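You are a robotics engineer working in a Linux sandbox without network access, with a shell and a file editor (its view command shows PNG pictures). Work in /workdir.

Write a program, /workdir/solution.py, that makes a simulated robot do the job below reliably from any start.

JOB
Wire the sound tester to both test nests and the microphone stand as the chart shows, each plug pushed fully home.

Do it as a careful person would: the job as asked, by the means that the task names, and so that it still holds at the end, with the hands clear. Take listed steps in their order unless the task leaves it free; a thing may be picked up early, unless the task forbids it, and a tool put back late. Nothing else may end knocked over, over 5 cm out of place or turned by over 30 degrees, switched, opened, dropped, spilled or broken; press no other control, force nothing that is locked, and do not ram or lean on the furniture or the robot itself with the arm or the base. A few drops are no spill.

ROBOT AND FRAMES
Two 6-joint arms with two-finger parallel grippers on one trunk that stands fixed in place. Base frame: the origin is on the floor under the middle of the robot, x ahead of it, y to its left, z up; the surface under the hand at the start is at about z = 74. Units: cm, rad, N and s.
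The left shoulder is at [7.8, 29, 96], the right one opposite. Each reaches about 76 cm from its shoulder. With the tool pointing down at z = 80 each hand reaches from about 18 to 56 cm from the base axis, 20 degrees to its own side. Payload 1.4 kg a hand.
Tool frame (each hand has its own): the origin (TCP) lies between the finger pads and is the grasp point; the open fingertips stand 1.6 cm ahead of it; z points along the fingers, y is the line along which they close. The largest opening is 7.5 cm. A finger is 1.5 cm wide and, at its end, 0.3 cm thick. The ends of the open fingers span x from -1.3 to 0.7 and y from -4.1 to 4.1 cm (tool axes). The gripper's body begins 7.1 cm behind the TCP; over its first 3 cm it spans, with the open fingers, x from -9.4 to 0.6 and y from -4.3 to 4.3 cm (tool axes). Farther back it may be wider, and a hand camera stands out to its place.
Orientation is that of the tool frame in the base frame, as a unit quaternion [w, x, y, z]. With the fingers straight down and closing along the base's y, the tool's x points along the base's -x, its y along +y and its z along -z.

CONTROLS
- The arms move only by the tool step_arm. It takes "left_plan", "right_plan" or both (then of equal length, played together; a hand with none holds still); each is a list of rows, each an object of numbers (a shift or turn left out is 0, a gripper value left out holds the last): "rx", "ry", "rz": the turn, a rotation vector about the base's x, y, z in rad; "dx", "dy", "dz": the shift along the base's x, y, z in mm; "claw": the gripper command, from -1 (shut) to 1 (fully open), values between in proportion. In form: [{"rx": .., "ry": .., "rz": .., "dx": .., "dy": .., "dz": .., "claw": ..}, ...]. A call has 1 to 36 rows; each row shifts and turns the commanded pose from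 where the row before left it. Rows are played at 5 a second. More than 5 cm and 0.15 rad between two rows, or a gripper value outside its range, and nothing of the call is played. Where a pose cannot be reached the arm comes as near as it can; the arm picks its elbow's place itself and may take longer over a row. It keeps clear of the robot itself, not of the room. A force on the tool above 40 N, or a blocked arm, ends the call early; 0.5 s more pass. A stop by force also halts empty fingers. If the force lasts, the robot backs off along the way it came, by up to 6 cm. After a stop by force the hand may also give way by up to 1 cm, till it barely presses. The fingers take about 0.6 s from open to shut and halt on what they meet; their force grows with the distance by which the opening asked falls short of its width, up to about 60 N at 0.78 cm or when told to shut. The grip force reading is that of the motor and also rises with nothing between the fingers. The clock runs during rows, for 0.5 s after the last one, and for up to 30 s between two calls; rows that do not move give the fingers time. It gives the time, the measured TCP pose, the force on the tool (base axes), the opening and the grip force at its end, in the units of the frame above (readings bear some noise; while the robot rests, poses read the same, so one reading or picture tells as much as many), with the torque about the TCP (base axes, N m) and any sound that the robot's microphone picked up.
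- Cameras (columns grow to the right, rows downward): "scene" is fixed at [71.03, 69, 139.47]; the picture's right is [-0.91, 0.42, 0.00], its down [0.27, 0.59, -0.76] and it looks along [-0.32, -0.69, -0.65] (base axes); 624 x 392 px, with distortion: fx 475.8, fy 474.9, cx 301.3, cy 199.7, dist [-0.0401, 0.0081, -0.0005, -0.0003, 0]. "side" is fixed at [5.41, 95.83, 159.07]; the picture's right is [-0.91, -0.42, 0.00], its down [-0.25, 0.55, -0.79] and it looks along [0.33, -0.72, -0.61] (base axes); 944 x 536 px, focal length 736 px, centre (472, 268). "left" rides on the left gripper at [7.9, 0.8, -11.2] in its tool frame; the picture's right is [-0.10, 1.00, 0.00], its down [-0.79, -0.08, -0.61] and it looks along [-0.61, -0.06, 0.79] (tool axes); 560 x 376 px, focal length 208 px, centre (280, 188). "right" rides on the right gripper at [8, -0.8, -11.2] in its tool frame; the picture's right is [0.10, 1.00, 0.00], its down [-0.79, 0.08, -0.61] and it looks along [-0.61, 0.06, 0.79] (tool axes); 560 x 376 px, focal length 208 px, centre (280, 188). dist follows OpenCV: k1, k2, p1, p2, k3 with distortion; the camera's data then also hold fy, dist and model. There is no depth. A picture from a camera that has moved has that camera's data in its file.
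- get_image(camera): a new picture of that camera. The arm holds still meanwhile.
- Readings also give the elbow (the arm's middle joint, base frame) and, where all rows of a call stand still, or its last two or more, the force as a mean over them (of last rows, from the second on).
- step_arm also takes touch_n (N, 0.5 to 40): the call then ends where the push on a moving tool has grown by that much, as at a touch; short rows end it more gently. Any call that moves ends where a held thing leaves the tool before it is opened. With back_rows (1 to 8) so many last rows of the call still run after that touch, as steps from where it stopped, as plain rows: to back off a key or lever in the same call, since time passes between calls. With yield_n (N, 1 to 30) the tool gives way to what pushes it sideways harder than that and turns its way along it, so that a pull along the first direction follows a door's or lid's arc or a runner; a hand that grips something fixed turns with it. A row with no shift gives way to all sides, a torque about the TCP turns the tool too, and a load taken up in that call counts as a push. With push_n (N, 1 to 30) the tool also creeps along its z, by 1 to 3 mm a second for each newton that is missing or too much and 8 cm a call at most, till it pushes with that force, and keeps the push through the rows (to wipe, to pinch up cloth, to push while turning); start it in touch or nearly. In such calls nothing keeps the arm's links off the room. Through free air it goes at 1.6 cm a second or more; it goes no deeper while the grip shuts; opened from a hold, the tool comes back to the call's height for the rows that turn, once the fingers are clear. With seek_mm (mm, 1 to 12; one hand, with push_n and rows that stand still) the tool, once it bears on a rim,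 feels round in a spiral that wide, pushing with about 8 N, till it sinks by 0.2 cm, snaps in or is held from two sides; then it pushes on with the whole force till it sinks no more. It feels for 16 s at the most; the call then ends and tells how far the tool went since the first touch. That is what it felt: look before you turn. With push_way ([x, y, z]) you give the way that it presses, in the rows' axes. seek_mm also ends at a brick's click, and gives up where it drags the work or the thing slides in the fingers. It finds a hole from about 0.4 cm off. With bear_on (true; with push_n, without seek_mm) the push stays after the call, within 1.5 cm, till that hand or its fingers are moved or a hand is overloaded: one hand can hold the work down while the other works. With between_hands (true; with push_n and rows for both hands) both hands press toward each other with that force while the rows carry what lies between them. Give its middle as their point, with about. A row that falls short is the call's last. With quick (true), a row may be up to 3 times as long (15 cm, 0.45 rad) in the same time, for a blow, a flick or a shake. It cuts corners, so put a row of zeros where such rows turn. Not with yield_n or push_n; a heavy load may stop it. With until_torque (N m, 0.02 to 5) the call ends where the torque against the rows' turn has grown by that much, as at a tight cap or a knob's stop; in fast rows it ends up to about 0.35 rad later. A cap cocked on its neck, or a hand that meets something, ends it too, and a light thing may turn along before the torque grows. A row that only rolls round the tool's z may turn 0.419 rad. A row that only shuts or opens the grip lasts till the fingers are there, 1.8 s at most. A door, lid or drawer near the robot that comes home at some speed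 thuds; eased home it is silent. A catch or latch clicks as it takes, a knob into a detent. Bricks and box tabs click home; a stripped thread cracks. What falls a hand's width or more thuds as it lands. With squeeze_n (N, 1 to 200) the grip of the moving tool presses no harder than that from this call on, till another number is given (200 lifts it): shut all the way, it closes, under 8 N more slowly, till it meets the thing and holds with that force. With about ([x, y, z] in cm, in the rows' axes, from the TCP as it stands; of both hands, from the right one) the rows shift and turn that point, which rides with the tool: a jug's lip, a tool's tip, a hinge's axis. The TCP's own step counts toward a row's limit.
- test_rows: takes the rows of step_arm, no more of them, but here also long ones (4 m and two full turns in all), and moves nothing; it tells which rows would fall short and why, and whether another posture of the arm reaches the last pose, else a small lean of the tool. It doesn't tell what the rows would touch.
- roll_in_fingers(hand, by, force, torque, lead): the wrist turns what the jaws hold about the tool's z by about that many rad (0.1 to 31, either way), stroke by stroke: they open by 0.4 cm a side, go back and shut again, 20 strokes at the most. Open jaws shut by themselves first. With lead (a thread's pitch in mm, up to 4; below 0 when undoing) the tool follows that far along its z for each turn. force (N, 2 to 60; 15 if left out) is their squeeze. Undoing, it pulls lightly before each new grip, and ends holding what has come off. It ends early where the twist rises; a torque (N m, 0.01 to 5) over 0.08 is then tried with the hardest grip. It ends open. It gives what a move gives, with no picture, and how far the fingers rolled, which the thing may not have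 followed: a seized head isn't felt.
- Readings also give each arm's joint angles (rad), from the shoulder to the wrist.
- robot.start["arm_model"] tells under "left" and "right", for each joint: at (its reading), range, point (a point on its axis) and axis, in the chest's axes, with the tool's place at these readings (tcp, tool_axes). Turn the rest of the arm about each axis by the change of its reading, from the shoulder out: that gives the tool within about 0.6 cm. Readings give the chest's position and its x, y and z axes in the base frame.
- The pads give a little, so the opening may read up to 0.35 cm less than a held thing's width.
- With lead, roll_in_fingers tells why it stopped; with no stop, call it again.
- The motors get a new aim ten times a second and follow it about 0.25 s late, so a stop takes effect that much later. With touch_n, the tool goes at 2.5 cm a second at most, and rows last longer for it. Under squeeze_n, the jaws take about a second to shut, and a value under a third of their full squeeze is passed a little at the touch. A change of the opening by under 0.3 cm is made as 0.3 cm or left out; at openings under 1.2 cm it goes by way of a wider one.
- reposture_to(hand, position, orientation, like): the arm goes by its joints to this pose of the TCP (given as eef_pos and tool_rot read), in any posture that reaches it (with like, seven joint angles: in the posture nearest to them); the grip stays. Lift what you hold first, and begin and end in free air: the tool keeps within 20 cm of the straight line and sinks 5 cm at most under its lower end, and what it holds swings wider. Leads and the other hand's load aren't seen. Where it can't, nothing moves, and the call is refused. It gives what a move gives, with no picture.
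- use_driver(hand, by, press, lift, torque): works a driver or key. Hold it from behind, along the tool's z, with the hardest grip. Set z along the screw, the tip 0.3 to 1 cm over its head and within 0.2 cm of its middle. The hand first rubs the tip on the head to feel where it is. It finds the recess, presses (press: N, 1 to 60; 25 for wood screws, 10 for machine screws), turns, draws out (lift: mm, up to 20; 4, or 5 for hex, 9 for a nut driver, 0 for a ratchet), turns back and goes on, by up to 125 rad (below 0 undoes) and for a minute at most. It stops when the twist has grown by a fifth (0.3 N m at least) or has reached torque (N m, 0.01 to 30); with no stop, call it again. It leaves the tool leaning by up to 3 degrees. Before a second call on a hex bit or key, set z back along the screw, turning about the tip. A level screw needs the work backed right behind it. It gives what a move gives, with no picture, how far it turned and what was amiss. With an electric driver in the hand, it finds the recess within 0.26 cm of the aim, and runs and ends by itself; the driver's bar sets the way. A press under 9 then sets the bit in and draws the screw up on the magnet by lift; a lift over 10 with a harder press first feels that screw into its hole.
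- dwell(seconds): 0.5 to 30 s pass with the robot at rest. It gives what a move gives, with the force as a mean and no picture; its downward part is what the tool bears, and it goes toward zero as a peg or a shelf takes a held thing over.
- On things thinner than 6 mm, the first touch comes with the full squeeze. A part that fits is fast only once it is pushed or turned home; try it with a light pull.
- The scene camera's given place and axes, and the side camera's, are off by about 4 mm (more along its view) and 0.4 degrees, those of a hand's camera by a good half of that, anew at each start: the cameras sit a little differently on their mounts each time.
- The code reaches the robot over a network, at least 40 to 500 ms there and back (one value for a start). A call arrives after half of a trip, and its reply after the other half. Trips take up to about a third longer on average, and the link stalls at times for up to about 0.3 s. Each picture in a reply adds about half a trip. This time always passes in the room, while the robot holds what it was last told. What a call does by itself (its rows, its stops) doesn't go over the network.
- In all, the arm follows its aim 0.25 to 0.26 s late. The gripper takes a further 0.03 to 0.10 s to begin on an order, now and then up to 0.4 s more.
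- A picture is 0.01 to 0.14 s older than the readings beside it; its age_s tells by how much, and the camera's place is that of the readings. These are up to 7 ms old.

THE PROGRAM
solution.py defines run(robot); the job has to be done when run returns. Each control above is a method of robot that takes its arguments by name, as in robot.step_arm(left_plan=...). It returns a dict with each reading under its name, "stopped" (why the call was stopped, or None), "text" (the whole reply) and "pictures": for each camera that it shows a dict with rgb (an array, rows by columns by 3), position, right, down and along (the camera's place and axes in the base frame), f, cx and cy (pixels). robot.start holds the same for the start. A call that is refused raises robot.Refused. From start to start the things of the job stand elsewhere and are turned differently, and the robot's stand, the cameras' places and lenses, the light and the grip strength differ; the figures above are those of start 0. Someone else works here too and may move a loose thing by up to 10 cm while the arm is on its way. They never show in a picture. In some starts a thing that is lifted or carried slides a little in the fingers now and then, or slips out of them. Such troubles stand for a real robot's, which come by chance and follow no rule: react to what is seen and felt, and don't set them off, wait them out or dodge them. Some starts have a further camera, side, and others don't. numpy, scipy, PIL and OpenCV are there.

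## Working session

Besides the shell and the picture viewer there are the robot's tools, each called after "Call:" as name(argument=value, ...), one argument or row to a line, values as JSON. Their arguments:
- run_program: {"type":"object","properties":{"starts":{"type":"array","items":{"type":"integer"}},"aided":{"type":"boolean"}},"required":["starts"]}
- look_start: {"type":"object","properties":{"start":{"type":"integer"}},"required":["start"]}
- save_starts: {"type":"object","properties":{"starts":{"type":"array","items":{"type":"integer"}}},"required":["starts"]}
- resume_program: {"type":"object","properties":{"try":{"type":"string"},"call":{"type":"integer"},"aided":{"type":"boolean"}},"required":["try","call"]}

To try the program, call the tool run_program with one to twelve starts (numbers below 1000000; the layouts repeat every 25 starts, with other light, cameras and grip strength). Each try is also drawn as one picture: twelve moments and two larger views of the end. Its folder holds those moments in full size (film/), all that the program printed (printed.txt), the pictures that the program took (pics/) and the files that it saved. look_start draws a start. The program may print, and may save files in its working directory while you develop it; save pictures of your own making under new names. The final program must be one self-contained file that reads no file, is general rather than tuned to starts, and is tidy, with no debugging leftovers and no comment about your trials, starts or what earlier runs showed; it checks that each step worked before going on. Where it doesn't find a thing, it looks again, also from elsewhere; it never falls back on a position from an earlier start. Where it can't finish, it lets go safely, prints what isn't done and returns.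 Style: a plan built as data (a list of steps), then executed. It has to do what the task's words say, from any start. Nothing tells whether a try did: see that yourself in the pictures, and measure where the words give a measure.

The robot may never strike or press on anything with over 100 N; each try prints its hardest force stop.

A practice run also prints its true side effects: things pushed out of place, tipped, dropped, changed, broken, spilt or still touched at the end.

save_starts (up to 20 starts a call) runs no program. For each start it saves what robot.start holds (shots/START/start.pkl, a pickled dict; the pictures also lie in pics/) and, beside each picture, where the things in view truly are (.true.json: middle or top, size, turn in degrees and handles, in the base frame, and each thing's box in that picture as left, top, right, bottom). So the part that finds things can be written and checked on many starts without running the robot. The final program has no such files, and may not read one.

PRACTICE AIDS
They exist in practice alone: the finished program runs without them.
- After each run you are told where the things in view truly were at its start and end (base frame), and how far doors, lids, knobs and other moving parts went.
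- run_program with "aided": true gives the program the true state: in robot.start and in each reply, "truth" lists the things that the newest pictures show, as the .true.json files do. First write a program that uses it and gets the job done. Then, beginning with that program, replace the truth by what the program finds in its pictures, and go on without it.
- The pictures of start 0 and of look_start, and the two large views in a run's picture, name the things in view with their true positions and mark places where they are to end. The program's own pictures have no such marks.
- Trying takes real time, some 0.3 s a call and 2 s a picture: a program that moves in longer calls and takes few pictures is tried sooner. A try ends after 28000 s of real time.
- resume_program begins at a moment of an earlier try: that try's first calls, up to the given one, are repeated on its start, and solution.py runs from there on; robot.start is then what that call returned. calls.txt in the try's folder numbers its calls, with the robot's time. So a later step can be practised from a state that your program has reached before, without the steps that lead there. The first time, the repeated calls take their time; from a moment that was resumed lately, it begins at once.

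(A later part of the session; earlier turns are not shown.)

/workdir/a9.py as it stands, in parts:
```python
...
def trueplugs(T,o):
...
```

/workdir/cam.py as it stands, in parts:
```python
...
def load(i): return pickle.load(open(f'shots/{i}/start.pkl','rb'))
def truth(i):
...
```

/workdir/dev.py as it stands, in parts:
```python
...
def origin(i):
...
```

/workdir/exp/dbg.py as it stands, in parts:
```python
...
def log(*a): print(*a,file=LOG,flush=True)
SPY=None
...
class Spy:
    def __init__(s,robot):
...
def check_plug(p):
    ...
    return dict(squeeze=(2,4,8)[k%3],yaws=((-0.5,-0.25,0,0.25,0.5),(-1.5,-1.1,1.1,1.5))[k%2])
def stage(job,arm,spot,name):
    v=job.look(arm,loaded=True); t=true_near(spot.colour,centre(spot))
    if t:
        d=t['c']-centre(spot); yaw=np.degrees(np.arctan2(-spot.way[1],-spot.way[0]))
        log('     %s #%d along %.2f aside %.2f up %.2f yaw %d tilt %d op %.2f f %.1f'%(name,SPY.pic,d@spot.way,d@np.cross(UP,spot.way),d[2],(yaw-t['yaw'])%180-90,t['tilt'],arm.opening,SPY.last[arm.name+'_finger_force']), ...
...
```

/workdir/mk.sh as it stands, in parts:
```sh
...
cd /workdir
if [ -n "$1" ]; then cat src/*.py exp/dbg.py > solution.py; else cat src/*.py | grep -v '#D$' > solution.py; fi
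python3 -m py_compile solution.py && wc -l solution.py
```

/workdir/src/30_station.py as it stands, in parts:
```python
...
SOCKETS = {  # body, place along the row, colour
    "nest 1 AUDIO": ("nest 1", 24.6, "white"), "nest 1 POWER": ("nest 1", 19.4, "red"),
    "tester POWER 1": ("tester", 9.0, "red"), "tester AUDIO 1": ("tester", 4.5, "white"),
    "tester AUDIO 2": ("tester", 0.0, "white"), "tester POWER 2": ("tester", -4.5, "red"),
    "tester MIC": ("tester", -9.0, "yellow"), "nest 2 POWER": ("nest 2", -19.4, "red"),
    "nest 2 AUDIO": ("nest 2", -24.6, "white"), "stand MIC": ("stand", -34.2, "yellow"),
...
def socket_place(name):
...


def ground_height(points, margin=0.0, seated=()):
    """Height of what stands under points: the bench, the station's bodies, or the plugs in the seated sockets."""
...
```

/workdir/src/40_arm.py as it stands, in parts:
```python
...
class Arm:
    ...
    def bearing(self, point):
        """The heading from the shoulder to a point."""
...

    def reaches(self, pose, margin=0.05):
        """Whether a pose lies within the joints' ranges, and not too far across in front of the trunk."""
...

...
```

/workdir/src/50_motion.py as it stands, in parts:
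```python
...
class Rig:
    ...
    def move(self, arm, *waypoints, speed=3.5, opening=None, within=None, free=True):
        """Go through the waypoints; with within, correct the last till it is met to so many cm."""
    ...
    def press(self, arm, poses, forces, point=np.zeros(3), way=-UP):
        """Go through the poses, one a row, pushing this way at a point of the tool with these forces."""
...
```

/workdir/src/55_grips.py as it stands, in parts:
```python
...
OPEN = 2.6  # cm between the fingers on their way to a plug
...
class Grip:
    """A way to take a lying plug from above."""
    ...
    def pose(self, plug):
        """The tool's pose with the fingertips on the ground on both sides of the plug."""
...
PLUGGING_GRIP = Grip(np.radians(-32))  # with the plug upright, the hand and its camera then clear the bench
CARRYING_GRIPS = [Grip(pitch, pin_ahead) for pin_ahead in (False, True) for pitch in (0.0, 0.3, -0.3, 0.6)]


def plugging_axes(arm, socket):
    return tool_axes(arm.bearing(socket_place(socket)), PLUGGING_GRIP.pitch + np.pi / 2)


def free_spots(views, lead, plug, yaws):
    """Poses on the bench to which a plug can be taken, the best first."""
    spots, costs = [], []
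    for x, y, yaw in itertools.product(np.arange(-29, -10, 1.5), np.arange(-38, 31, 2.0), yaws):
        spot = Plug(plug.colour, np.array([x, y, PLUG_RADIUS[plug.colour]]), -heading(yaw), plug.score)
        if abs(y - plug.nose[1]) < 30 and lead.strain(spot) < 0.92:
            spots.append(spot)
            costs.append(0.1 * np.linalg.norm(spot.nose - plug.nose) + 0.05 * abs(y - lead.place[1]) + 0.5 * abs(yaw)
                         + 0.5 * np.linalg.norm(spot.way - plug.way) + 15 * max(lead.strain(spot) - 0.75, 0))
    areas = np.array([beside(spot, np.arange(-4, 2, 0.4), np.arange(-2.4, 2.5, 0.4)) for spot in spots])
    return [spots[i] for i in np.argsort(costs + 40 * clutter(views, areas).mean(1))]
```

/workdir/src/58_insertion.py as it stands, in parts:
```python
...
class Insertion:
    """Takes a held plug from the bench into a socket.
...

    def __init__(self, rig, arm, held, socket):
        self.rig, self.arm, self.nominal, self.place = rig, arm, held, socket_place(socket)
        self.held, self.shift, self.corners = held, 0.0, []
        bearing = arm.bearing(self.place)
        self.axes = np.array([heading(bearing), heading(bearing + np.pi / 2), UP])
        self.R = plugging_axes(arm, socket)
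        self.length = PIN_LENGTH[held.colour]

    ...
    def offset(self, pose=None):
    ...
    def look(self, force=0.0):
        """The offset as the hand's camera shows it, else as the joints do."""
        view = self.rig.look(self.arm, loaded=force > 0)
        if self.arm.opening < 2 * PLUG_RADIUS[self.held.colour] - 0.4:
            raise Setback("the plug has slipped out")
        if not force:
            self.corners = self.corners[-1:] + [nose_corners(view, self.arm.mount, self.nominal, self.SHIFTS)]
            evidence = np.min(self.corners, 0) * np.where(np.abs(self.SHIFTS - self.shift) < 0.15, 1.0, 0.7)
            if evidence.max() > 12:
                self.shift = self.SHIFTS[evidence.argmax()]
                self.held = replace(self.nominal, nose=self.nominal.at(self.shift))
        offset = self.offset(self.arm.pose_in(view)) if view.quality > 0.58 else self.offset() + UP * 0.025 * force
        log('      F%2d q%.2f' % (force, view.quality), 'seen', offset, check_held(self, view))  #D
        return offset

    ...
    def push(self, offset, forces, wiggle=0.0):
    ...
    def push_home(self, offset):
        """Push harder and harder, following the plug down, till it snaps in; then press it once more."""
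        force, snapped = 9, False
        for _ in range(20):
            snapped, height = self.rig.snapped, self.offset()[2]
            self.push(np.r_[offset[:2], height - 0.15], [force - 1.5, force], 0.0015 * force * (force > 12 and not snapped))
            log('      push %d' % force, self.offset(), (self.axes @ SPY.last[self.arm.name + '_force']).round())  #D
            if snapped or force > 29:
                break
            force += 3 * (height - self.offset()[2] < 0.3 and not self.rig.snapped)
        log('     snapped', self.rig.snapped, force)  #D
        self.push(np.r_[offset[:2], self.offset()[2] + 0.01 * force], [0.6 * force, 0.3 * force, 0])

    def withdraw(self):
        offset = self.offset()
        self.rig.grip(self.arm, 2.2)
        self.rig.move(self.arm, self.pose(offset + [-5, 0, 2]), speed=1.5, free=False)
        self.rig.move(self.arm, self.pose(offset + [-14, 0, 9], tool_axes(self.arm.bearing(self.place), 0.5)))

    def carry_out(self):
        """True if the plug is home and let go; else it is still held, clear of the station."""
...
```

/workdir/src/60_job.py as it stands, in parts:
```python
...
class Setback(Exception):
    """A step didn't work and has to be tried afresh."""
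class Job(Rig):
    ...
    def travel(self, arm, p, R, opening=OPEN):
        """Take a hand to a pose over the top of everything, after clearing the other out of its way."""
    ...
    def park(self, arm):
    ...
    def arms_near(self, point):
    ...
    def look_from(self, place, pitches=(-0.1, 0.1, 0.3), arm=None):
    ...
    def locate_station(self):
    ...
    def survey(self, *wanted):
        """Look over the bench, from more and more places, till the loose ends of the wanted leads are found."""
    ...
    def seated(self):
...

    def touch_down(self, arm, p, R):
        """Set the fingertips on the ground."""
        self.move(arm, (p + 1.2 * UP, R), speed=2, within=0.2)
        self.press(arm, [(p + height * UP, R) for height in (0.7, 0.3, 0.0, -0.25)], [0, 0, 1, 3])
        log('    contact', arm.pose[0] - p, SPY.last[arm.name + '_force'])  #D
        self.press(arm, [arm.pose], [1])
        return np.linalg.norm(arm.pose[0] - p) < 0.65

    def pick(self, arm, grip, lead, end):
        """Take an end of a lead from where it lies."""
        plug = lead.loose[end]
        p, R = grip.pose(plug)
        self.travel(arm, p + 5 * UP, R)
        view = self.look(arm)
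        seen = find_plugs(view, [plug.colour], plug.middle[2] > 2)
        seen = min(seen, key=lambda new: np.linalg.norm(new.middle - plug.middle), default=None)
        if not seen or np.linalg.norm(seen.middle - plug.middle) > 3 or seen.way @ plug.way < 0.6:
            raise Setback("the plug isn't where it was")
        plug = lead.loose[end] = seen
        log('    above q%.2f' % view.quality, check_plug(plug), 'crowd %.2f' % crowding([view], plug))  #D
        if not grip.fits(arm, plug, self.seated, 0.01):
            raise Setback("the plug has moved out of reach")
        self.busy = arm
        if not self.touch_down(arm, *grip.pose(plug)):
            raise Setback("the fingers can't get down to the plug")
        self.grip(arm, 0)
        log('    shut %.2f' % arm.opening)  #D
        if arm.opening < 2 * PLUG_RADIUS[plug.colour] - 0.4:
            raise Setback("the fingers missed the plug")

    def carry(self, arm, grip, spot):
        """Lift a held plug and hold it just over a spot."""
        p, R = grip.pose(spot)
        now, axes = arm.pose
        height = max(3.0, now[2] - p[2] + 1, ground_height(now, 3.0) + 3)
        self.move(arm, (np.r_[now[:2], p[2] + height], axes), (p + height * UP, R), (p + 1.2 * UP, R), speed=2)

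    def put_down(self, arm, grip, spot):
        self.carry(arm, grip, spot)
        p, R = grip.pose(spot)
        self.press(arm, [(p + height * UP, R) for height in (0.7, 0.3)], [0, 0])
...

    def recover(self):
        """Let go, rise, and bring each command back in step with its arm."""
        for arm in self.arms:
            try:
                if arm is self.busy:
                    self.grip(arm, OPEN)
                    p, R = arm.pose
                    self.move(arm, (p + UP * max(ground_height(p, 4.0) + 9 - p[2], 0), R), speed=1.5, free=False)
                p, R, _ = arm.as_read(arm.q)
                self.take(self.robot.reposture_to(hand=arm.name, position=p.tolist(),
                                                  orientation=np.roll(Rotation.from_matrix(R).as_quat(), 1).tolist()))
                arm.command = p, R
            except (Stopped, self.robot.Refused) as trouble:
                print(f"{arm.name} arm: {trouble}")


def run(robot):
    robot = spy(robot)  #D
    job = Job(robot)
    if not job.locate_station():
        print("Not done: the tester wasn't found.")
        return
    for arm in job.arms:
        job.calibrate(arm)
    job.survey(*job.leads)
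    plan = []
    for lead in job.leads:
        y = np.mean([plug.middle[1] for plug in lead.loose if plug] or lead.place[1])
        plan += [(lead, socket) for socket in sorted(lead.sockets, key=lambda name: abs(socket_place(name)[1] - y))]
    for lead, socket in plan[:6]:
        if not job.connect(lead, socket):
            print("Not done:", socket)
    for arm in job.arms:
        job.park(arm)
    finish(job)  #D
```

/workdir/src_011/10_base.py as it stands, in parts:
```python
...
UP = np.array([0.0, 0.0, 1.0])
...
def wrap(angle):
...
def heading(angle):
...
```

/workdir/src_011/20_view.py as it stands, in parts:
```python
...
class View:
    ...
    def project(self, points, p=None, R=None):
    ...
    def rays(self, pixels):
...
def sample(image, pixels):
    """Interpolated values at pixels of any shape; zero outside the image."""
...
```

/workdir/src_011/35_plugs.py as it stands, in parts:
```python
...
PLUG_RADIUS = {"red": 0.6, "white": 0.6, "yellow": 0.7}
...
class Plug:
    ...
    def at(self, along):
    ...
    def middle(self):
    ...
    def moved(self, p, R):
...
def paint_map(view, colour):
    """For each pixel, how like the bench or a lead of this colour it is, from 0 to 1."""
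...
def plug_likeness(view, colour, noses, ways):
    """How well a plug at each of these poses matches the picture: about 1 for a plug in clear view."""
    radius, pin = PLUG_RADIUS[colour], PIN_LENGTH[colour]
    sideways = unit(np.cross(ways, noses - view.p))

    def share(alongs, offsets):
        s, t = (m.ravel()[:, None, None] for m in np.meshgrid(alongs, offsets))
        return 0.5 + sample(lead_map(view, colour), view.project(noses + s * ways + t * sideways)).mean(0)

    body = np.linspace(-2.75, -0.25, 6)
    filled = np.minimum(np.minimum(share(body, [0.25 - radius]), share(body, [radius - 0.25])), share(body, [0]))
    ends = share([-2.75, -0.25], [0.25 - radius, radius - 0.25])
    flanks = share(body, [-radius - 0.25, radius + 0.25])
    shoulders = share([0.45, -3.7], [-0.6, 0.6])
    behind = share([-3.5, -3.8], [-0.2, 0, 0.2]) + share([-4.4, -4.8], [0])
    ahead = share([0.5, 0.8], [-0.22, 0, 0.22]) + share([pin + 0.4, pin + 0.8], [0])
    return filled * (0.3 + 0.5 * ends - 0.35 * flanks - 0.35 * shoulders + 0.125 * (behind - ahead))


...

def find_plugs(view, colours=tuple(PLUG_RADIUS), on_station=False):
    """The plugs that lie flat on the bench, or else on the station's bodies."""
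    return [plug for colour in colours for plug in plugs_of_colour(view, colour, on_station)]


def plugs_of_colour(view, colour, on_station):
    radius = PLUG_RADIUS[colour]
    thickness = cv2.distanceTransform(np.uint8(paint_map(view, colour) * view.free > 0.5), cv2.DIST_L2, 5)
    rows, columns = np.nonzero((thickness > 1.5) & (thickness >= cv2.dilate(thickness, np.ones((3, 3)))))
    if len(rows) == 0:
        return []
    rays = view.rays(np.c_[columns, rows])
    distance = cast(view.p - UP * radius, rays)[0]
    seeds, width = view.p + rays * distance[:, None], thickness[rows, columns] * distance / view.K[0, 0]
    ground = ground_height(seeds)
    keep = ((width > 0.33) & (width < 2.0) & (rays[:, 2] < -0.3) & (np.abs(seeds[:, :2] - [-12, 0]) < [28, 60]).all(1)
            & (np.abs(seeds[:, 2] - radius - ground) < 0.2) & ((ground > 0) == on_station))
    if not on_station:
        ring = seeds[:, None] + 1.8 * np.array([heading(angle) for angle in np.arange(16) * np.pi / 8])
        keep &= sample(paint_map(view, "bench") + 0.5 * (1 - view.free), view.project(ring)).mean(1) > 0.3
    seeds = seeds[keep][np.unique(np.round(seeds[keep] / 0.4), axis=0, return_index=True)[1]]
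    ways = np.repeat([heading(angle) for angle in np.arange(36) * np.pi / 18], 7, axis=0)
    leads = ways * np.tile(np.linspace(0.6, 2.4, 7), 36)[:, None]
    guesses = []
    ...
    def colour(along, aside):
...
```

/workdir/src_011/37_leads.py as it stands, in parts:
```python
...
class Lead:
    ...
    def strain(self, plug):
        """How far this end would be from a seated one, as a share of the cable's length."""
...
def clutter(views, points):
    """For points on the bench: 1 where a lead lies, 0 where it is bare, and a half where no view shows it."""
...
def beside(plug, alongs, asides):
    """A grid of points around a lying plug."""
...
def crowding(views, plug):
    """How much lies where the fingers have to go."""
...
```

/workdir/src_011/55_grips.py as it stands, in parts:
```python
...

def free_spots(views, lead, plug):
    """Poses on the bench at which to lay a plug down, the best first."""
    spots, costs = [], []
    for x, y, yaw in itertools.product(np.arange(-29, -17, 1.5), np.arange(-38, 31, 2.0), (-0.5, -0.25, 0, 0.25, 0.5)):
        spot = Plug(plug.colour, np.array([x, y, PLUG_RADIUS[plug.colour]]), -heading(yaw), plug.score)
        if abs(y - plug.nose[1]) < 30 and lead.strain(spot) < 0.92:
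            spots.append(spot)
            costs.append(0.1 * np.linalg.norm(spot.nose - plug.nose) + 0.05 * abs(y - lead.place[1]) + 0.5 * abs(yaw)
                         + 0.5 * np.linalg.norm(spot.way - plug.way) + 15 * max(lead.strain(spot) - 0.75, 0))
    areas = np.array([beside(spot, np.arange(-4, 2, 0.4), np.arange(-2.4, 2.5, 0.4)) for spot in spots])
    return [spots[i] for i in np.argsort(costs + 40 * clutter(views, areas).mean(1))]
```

View /workdir/tmp/m.png

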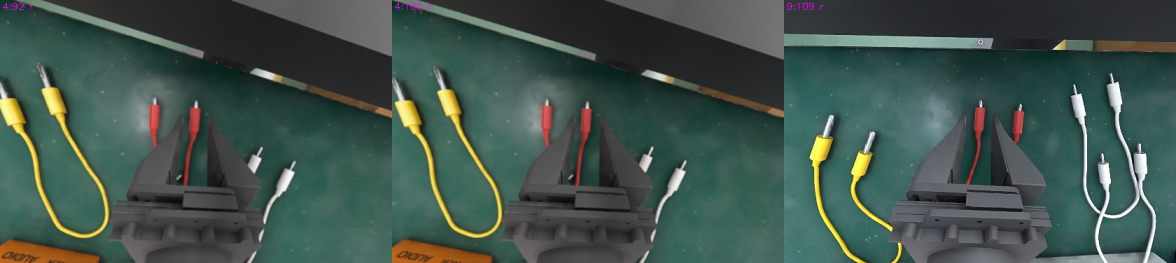

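```bash
cd /workdir && grep -h -A2 "regrip" runs/*012_start[23489]/out.txt | grep "F 0" | awk 'NR%2==0' | sed -E 's/.* sh ([-0-9.]+) e([0-9]+).*/\1/' | tr '\n' ' '; python3 - <<'E'
def sub(f,a,b,n=1):
    s=open(f).read(); assert a in s,(f,a); open(f,'w').write(s.replace(a,b,n))
f='src/55_grips.py'
s=open(f).read()
s=s[:s.index('def free_spots')]+'''def free_spots(views, lead, plug):
    """Poses on the bench to which a plug can be taken, the best first: clear, and with the cable straight behind."""
    anchor = socket_place(lead.seated[0]) if lead.seated else plug.at(-14)
    spots, costs = [], []
    for x, y, yaw in itertools.product(np.arange(-29, -13, 1.5), np.arange(-38, 31, 2.0), np.arange(-6, 7) / 4):
        spot = Plug(plug.colour, np.array([x, y, PLUG_RADIUS[plug.colour]]), -heading(yaw), plug.score)
        distance = np.linalg.norm(spot.nose - plug.nose)
        if 2 < distance < 32 and lead.strain(spot) < 0.92:
            bend = wrap(np.arctan2(*(anchor - spot.middle)[1::-1]) - yaw)
            spots.append(spot)
            costs.append(0.1 * distance + 0.05 * abs(y - lead.place[1]) + 0.5 * abs(yaw) + 4 * max(abs(bend) - 0.15, 0)
                         + 0.5 * np.linalg.norm(spot.way - plug.way) + 15 * max(lead.strain(spot) - 0.75, 0))
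    areas = np.array([beside(spot, np.arange(-4, 2, 0.4), np.arange(-2.4, 2.5, 0.4)) for spot in spots])
    return [spots[i] for i in np.argsort(costs + 40 * clutter(views, areas).mean(1))]


@dataclass
class Fetch:
    """A way to fetch an end of a lead: to take it up as it lies, or by way of a spot on the bench."""
    end: int
    arm: Arm
    grip: Grip
    spot: Plug = None
    keep: bool = True  # else it is left at the spot, for another grip or the other arm
'''
open(f,'w').write(s)
sub(f,"for pitch in (0.0, 0.3, -0.3, 0.6)]","for pitch in (0.0, 0.3, -0.3, 0.6, 0.9)]")

f='src/58_insertion.py'
sub(f,"""            snapped, height = self.rig.snapped, self.offset()[2]
            self.push(np.r_[offset[:2], height - 0.15], [force - 1.5, force], 0.0015 * force * (force > 12 and not snapped))
""","""            snapped, (ahead, _, height) = self.rig.snapped, self.offset()
            aim = [(ahead + offset[0]) / 2, offset[1], height - 0.15]
            self.push(aim, [force - 1.5, force], 0.0015 * force * (force > 12 and not snapped))
""")
sub(f,"self.push(np.r_[offset[:2], self.offset()[2] + 0.01 * force],","self.push(np.r_[offset[:2], self.offset()[2] + 0.015 * force],")
sub(f,"""        self.rig.move(self.arm, self.pose(offset + [-5, 0, 2]), speed=1.5, free=False)
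""","""        self.rig.move(self.arm, self.pose(offset + [-5, 0, 2]), speed=1.5, free=False)
        log('     after', self.rig.look(self.arm).quality, SPY.pic)  #D
""")

f='src/60_job.py'
s=open(f).read()
a=s.index('    def touch_down'); b=s.index('    def recover')
s=s[:a]+'''    def touch_down(self, arm, p, R):
        """Set the fingertips on the bench; False if something holds them off."""
        self.move(arm, (p + 1.2 * UP, R), speed=2, within=0.2)
        self.press(arm, [(p + height * UP, R) for height in (0.7, 0.3, 0.0, -0.25)], [0, 0, 1, 3])
        log('    contact', arm.pose[0] - p, SPY.last[arm.name + '_force'])  #D
        self.press(arm, [arm.pose], [1])
        return np.linalg.norm(arm.pose[0] - p) < 0.9

    def pick(self, arm, grip, lead, end):
        """Take an end of a lead from where it lies."""
        plug = lead.loose[end]
        p, R = grip.pose(plug)
        self.travel(arm, p + 5 * UP, R)
        view = self.look(arm)
        seen = min(find_plugs(view, [plug.colour]), key=lambda new: np.linalg.norm(new.middle - plug.middle), default=None)
        if not seen or np.linalg.norm(seen.middle - plug.middle) > 2.5 or seen.way @ plug.way < 0.6:
            raise Setback("the plug isn't where it was")
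        plug = lead.loose[end] = seen
        log('    above q%.2f' % view.quality, check_plug(plug))  #D
        if not grip.fits(arm, plug, self.seated, 0.01):
            raise Setback("the plug has moved out of reach")
        self.busy = arm
        if not self.touch_down(arm, *grip.pose(plug)):
            raise Setback("the fingers can't get down to the plug")
        self.grip(arm, 0)
        log('    shut %.2f' % arm.opening)  #D
        if not holds(arm, plug):
            raise Setback("the fingers missed the plug")

    def carry(self, arm, grip, spot):
        """Lift a held plug and bring it just over a spot."""
        p, R = grip.pose(spot)
        now, axes = arm.pose
        top = max(p[2] + 3, now[2] + 1)
        self.move(arm, (np.r_[now[:2], top], axes), (np.r_[p[:2], top], R), (p + 1.2 * UP, R), speed=2)
        if not holds(arm, spot):
            raise Setback("the plug has slipped out")

    def put_down(self, arm, grip, spot):
        self.carry(arm, grip, spot)
        p, R = grip.pose(spot)
        self.press(arm, [(p + height * UP, R) for height in (0.7, 0.3)], [0, 0])
        self.grip(arm, OPEN)
        self.move(arm, (p + 6 * UP, R), speed=2, free=False)

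    def roll_over(self, arm, grip, spot):
        """Change to the plugging grip without giving the springy cable time to pull the plug away.

        The hand tilts about the plug in a light hold, then lets it drop flat between the fingers for an instant."""
        self.carry(arm, grip, spot)
        self.grip(arm, 0, squeeze=3)
        if not self.touch_down(arm, *grip.pose(spot)):
            raise Setback("the plug can't be laid on the bench")
        stage(self, arm, spot, 'down')  #D
        poses = [Grip(pitch).pose(spot) for pitch in np.arange(PLUGGING_GRIP.pitch, grip.pitch, 0.06)[::-1]]
        self.press(arm, [(p - 0.15 * UP, R) for p, R in poses], [3] * len(poses))
        self.grip(arm, 2 * PLUG_RADIUS[spot.colour] + 0.4, 0)
        stage(self, arm, spot, 'regrip')  #D
        if not holds(arm, spot):
            raise Setback("the plug has got away")

    def arms_for(self, socket):
        place = socket_place(socket)
        near, far = self.arms_near(place)
        able = abs(wrap(far.bearing(place) - far.errors[9])) < 0.68 and far.reaches((place + 4 * UP, plugging_axes(far, socket)))
        return [near, far] if able else [near]

    def ways_to_fetch(self, lead, socket):
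        """The ways to get a loose end of the lead nearer to the socket, the best first."""
        def fits(grip, arm, plug, margin):
            return grip.fits(arm, plug, self.seated, margin)

        arms, side = self.arms_for(socket), np.sign(socket_place(socket)[1] - lead.place[1])
        crowds = {end: crowding(self.views, plug) for end, plug in enumerate(lead.loose) if plug and plug.score > 0}
        ends = sorted(crowds, key=lambda end: (max(crowds[end], 0.1), -side * lead.loose[end].middle[1]))
        log('   ends', ends, 'crowd', np.array([crowds[e] for e in ends]))  #D
        for end, arm in itertools.product(ends, arms):
            if not lead.seated and crowds[end] < 0.1 and fits(PLUGGING_GRIP, arm, lead.loose[end], 0.08):
                yield Fetch(end, arm, PLUGGING_GRIP)
        for end in ends:
            spots = free_spots(self.views, lead, lead.loose[end])
            for arm, grip in itertools.product(arms + [arm for arm in self.arms if arm not in arms], CARRYING_GRIPS):
                if fits(grip, arm, lead.loose[end], 0.12):
                    keep = arm in arms and not grip.pin_ahead
                    next_arm, next_grip = (arm, PLUGGING_GRIP) if keep else (arms[0], CARRYING_GRIPS[0])
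                    spot = next((spot for spot in spots[:2000] if fits(grip, arm, spot, 0.05)
                                 and fits(next_grip, next_arm, spot, 0.15 if keep else 0.25)), None)
                    if spot:
                        yield Fetch(end, arm, grip, spot, keep)

    def attempt(self, lead, socket, fetch):
        end, arm, grip = fetch.end, fetch.arm, fetch.grip
        log('   roll' if fetch.keep and fetch.spot else '   direct' if fetch.keep else '   relocate', arm.name, '%.1f' % grip.pitch, grip.pin_ahead, check_plug(lead.loose[end]), *(['->', fetch.spot.nose, fetch.spot.way] if fetch.spot else []))  #D
        self.pick(arm, grip, lead, end)
        if fetch.spot:
            (self.roll_over if fetch.keep else self.put_down)(arm, grip, fetch.spot)
            lead.loose[end] = fetch.spot
        if fetch.keep:
            plug = lead.loose[end]
            if Insertion(self, arm, plug.colour, socket).carry_out():
                lead.seated.append(socket)
                del lead.loose[end]
            else:
                self.put_down(arm, PLUGGING_GRIP, plug)

    def connect(self, lead, socket):
        """Bring a loose end of the lead home in the socket."""
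        tried = []
        for _ in range(5):
            log('== %s t=%.0f' % (socket, SPY.time))  #D
            self.busy = None
            try:
                self.survey(lead)
                fetch = next((way for way in self.ways_to_fetch(lead, socket)
                              if not any((way.arm, way.grip) == (arm, grip) and np.linalg.norm(lead.loose[way.end].middle - place) < 1.5
                                         for arm, grip, place in tried)), None)
                if not fetch:
                    return False
                tried.append((fetch.arm, fetch.grip, lead.loose[fetch.end].middle))
                self.attempt(lead, socket, fetch)
            except (Setback, Stopped) as trouble:
                print(f"{socket}: {trouble}")
                log('   SETBACK', trouble)  #D
                self.recover()
            if socket in lead.seated:
                return True
        return False

'''+s[b:]
s=s.replace("plan[:6]","plan")
s=s.replace("""    for arm in job.arms:
        job.park(arm)
""","""    for y in (17, -3, -25):  #D
        log('  final', job.look_from((-12, y, 13), (0.7,)).quality, SPY.pic)  #D
    for arm in job.arms:
        job.park(arm)
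""")
open(f,'w').write(s)
sub('src/55_grips.py','def plugging_axes','''def holds(arm, plug):
    return arm.opening > 2 * PLUG_RADIUS[plug.colour] - 0.4


def plugging_axes''')
f='src/58_insertion.py'
sub(f,'''    def __init__(self, rig, arm, held, socket):
        self.rig, self.arm, self.nominal, self.place = rig, arm, held, socket_place(socket)
        self.held, self.shift, self.corners = held, 0.0, []
''','''    def __init__(self, rig, arm, colour, socket):
        self.rig, self.arm, self.place = rig, arm, socket_place(socket)
        lying = Plug(colour, UP * PLUG_RADIUS[colour], heading(0))
        p, R = PLUGGING_GRIP.pose(lying)
        self.held = self.nominal = lying.moved(-R.T @ p, R.T)  # in the tool's frame
        self.shift, self.corners = 0.0, []
''')
sub(f,"PIN_LENGTH[held.colour]","PIN_LENGTH[colour]")
sub(f,"if self.arm.opening < 2 * PLUG_RADIUS[self.held.colour] - 0.4:","if not holds(self.arm, self.held):")
f='src/35_plugs.py'
s=open(f).read()
a=s.index('def find_plugs'); b=s.index('    radius = PLUG_RADIUS[colour]\n    thickness')
s=s[:a]+'''def find_plugs(view, colours=tuple(PLUG_RADIUS)):
    """The plugs that lie on the bench."""
    return [plug for colour in colours for plug in plugs_of_colour(view, colour)]


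def plugs_of_colour(view, colour):
'''+s[b:]
a=s.index('    ground = ground_height(seeds)'); b=s.index('    seeds = seeds[keep]')
s=s[:a]+'''    ring = seeds[:, None] + 1.8 * np.array([heading(angle) for angle in np.arange(16) * np.pi / 8])
    keep = ((width > 0.33) & (width < 2.0) & (rays[:, 2] < -0.3) & (np.abs(seeds[:, :2] - [-12, 0]) < [28, 60]).all(1)
            & (np.abs(seeds[:, 2] - radius) < 0.2) & (ground_height(seeds) == 0)
            & (sample(paint_map(view, "bench") + 0.5 * (1 - view.free), view.project(ring)).mean(1) > 0.3))
'''+s[b:]
open(f,'w').write(s)
s=open('exp/dbg.py').read()
a=s.index('VAR=[0]'); b=s.index('def stage')
open('exp/dbg.py','w').write(s[:a]+s[b:])
E
cat > a16.py <<'E'
from dev import *
from a9 import trueplugs
import time,sys
from multiprocessing import Pool
class R:
    Refused=Exception
def one(st):
    r=R(); r.start=load(st); t0=time.time(); job=Job(r); job.locate_station(); T=trueplugs(truth(st),origin(st)); out='%2d '%st
    for lead in job.leads:
        ids=[int(np.argmin([np.linalg.norm(t.middle-p.middle) for t in T])) if p else -1 for p in lead.loose]
        out+='| %s%s '%(lead.colour[0],''.join(str(i) if i>=0 else '-' for i in ids))
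        if all(lead.loose):
            y=np.mean([p.middle[1] for p in lead.loose]); s=min(lead.sockets,key=lambda n:abs(SOCKETS[n][1]-y)); t0=time.time()
            w=next(job.ways_to_fetch(lead,s),None)
            out+='XXX ' if not w else 'D ' if not w.spot else '%s%.1f>%.0f,y%.0f,%.1fs '%('R' if w.keep else 'P',w.grip.pitch,np.linalg.norm(w.spot.nose-lead.loose[w.end].nose),np.degrees(np.arctan2(-w.spot.way[1],-w.spot.way[0])),time.time()-t0)
    return out
if __name__=='__main__':
    for o in Pool(2).imap(one,range(0,25,2)): print(o)
E
./mk.sh d; python3 a16.py
```

```text
0.10 0.20 0.40 -0.25 0.33 0.23 0.55 0.10 1.00 0.30 0.00 0.25 -0.02 -0.05 0.15 0.10 0.05 0.25 -0.27 0.20 0.30 0.23 0.15 1392 solution.py
 0 | r01 R0.0>10,y-14,0.3s | r67 D | y89 D | w32 R0.0>7,y0,0.4s | w54 D 
 2 | r01 D | r76 D | y98 R0.0>10,y0,0.3s | w23 D | w54 D 
 4 | r10 D | r67 D | y89 D | w23 D | w54 R0.0>8,y0,0.5s 
 6 | r01 D | r67 R0.0>8,y29,0.3s | y98 D | w23 R0.0>15,y14,0.4s | w45 D 
 8 | r10 R0.0>11,y0,0.3s | r67 D | y98 R0.0>12,y-14,0.2s | w23 D | w45 R0.0>6,y0,0.5s 
10 | r01 D | r76 D | y89 R0.0>8,y0,0.2s | w23 R0.0>8,y0,0.4s | w45 R0.0>14,y-14,0.4s 
12 | r01 R0.0>7,y-14,0.3s | r67 D | y98 D | w23 R0.0>8,y-14,0.4s | w45 D 
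14 | r01 R0.0>7,y29,0.2s | r67 D | y98 D | w23 D | w45 R0.0>14,y0,0.4s 
16 | r01 D | r67 D | y98 R0.0>7,y0,0.2s | w32 R0.0>7,y0,0.4s | w45 D 
18 | r10 D | r76 R0.0>6,y-14,0.4s | y89 R0.0>5,y0,0.3s | w32 R0.0>7,y0,0.4s | w54 D 
20 | r01 R0.0>5,y0,0.3s | r76 D | y98 R0.0>7,y-14,0.3s | w32 D | w45 R0.0>13,y14,0.5s 
22 | r10 R0.0>9,y0,0.2s | r76 R0.0>5,y-14,0.4s | y89 R0.0>11,y0,0.3s | w23 D | w54 D 
24 | r10 D | r67 D | y89 R0.0>6,y-14,0.2s | w23 D | w45 R0.0>15,y0,0.4s 
```

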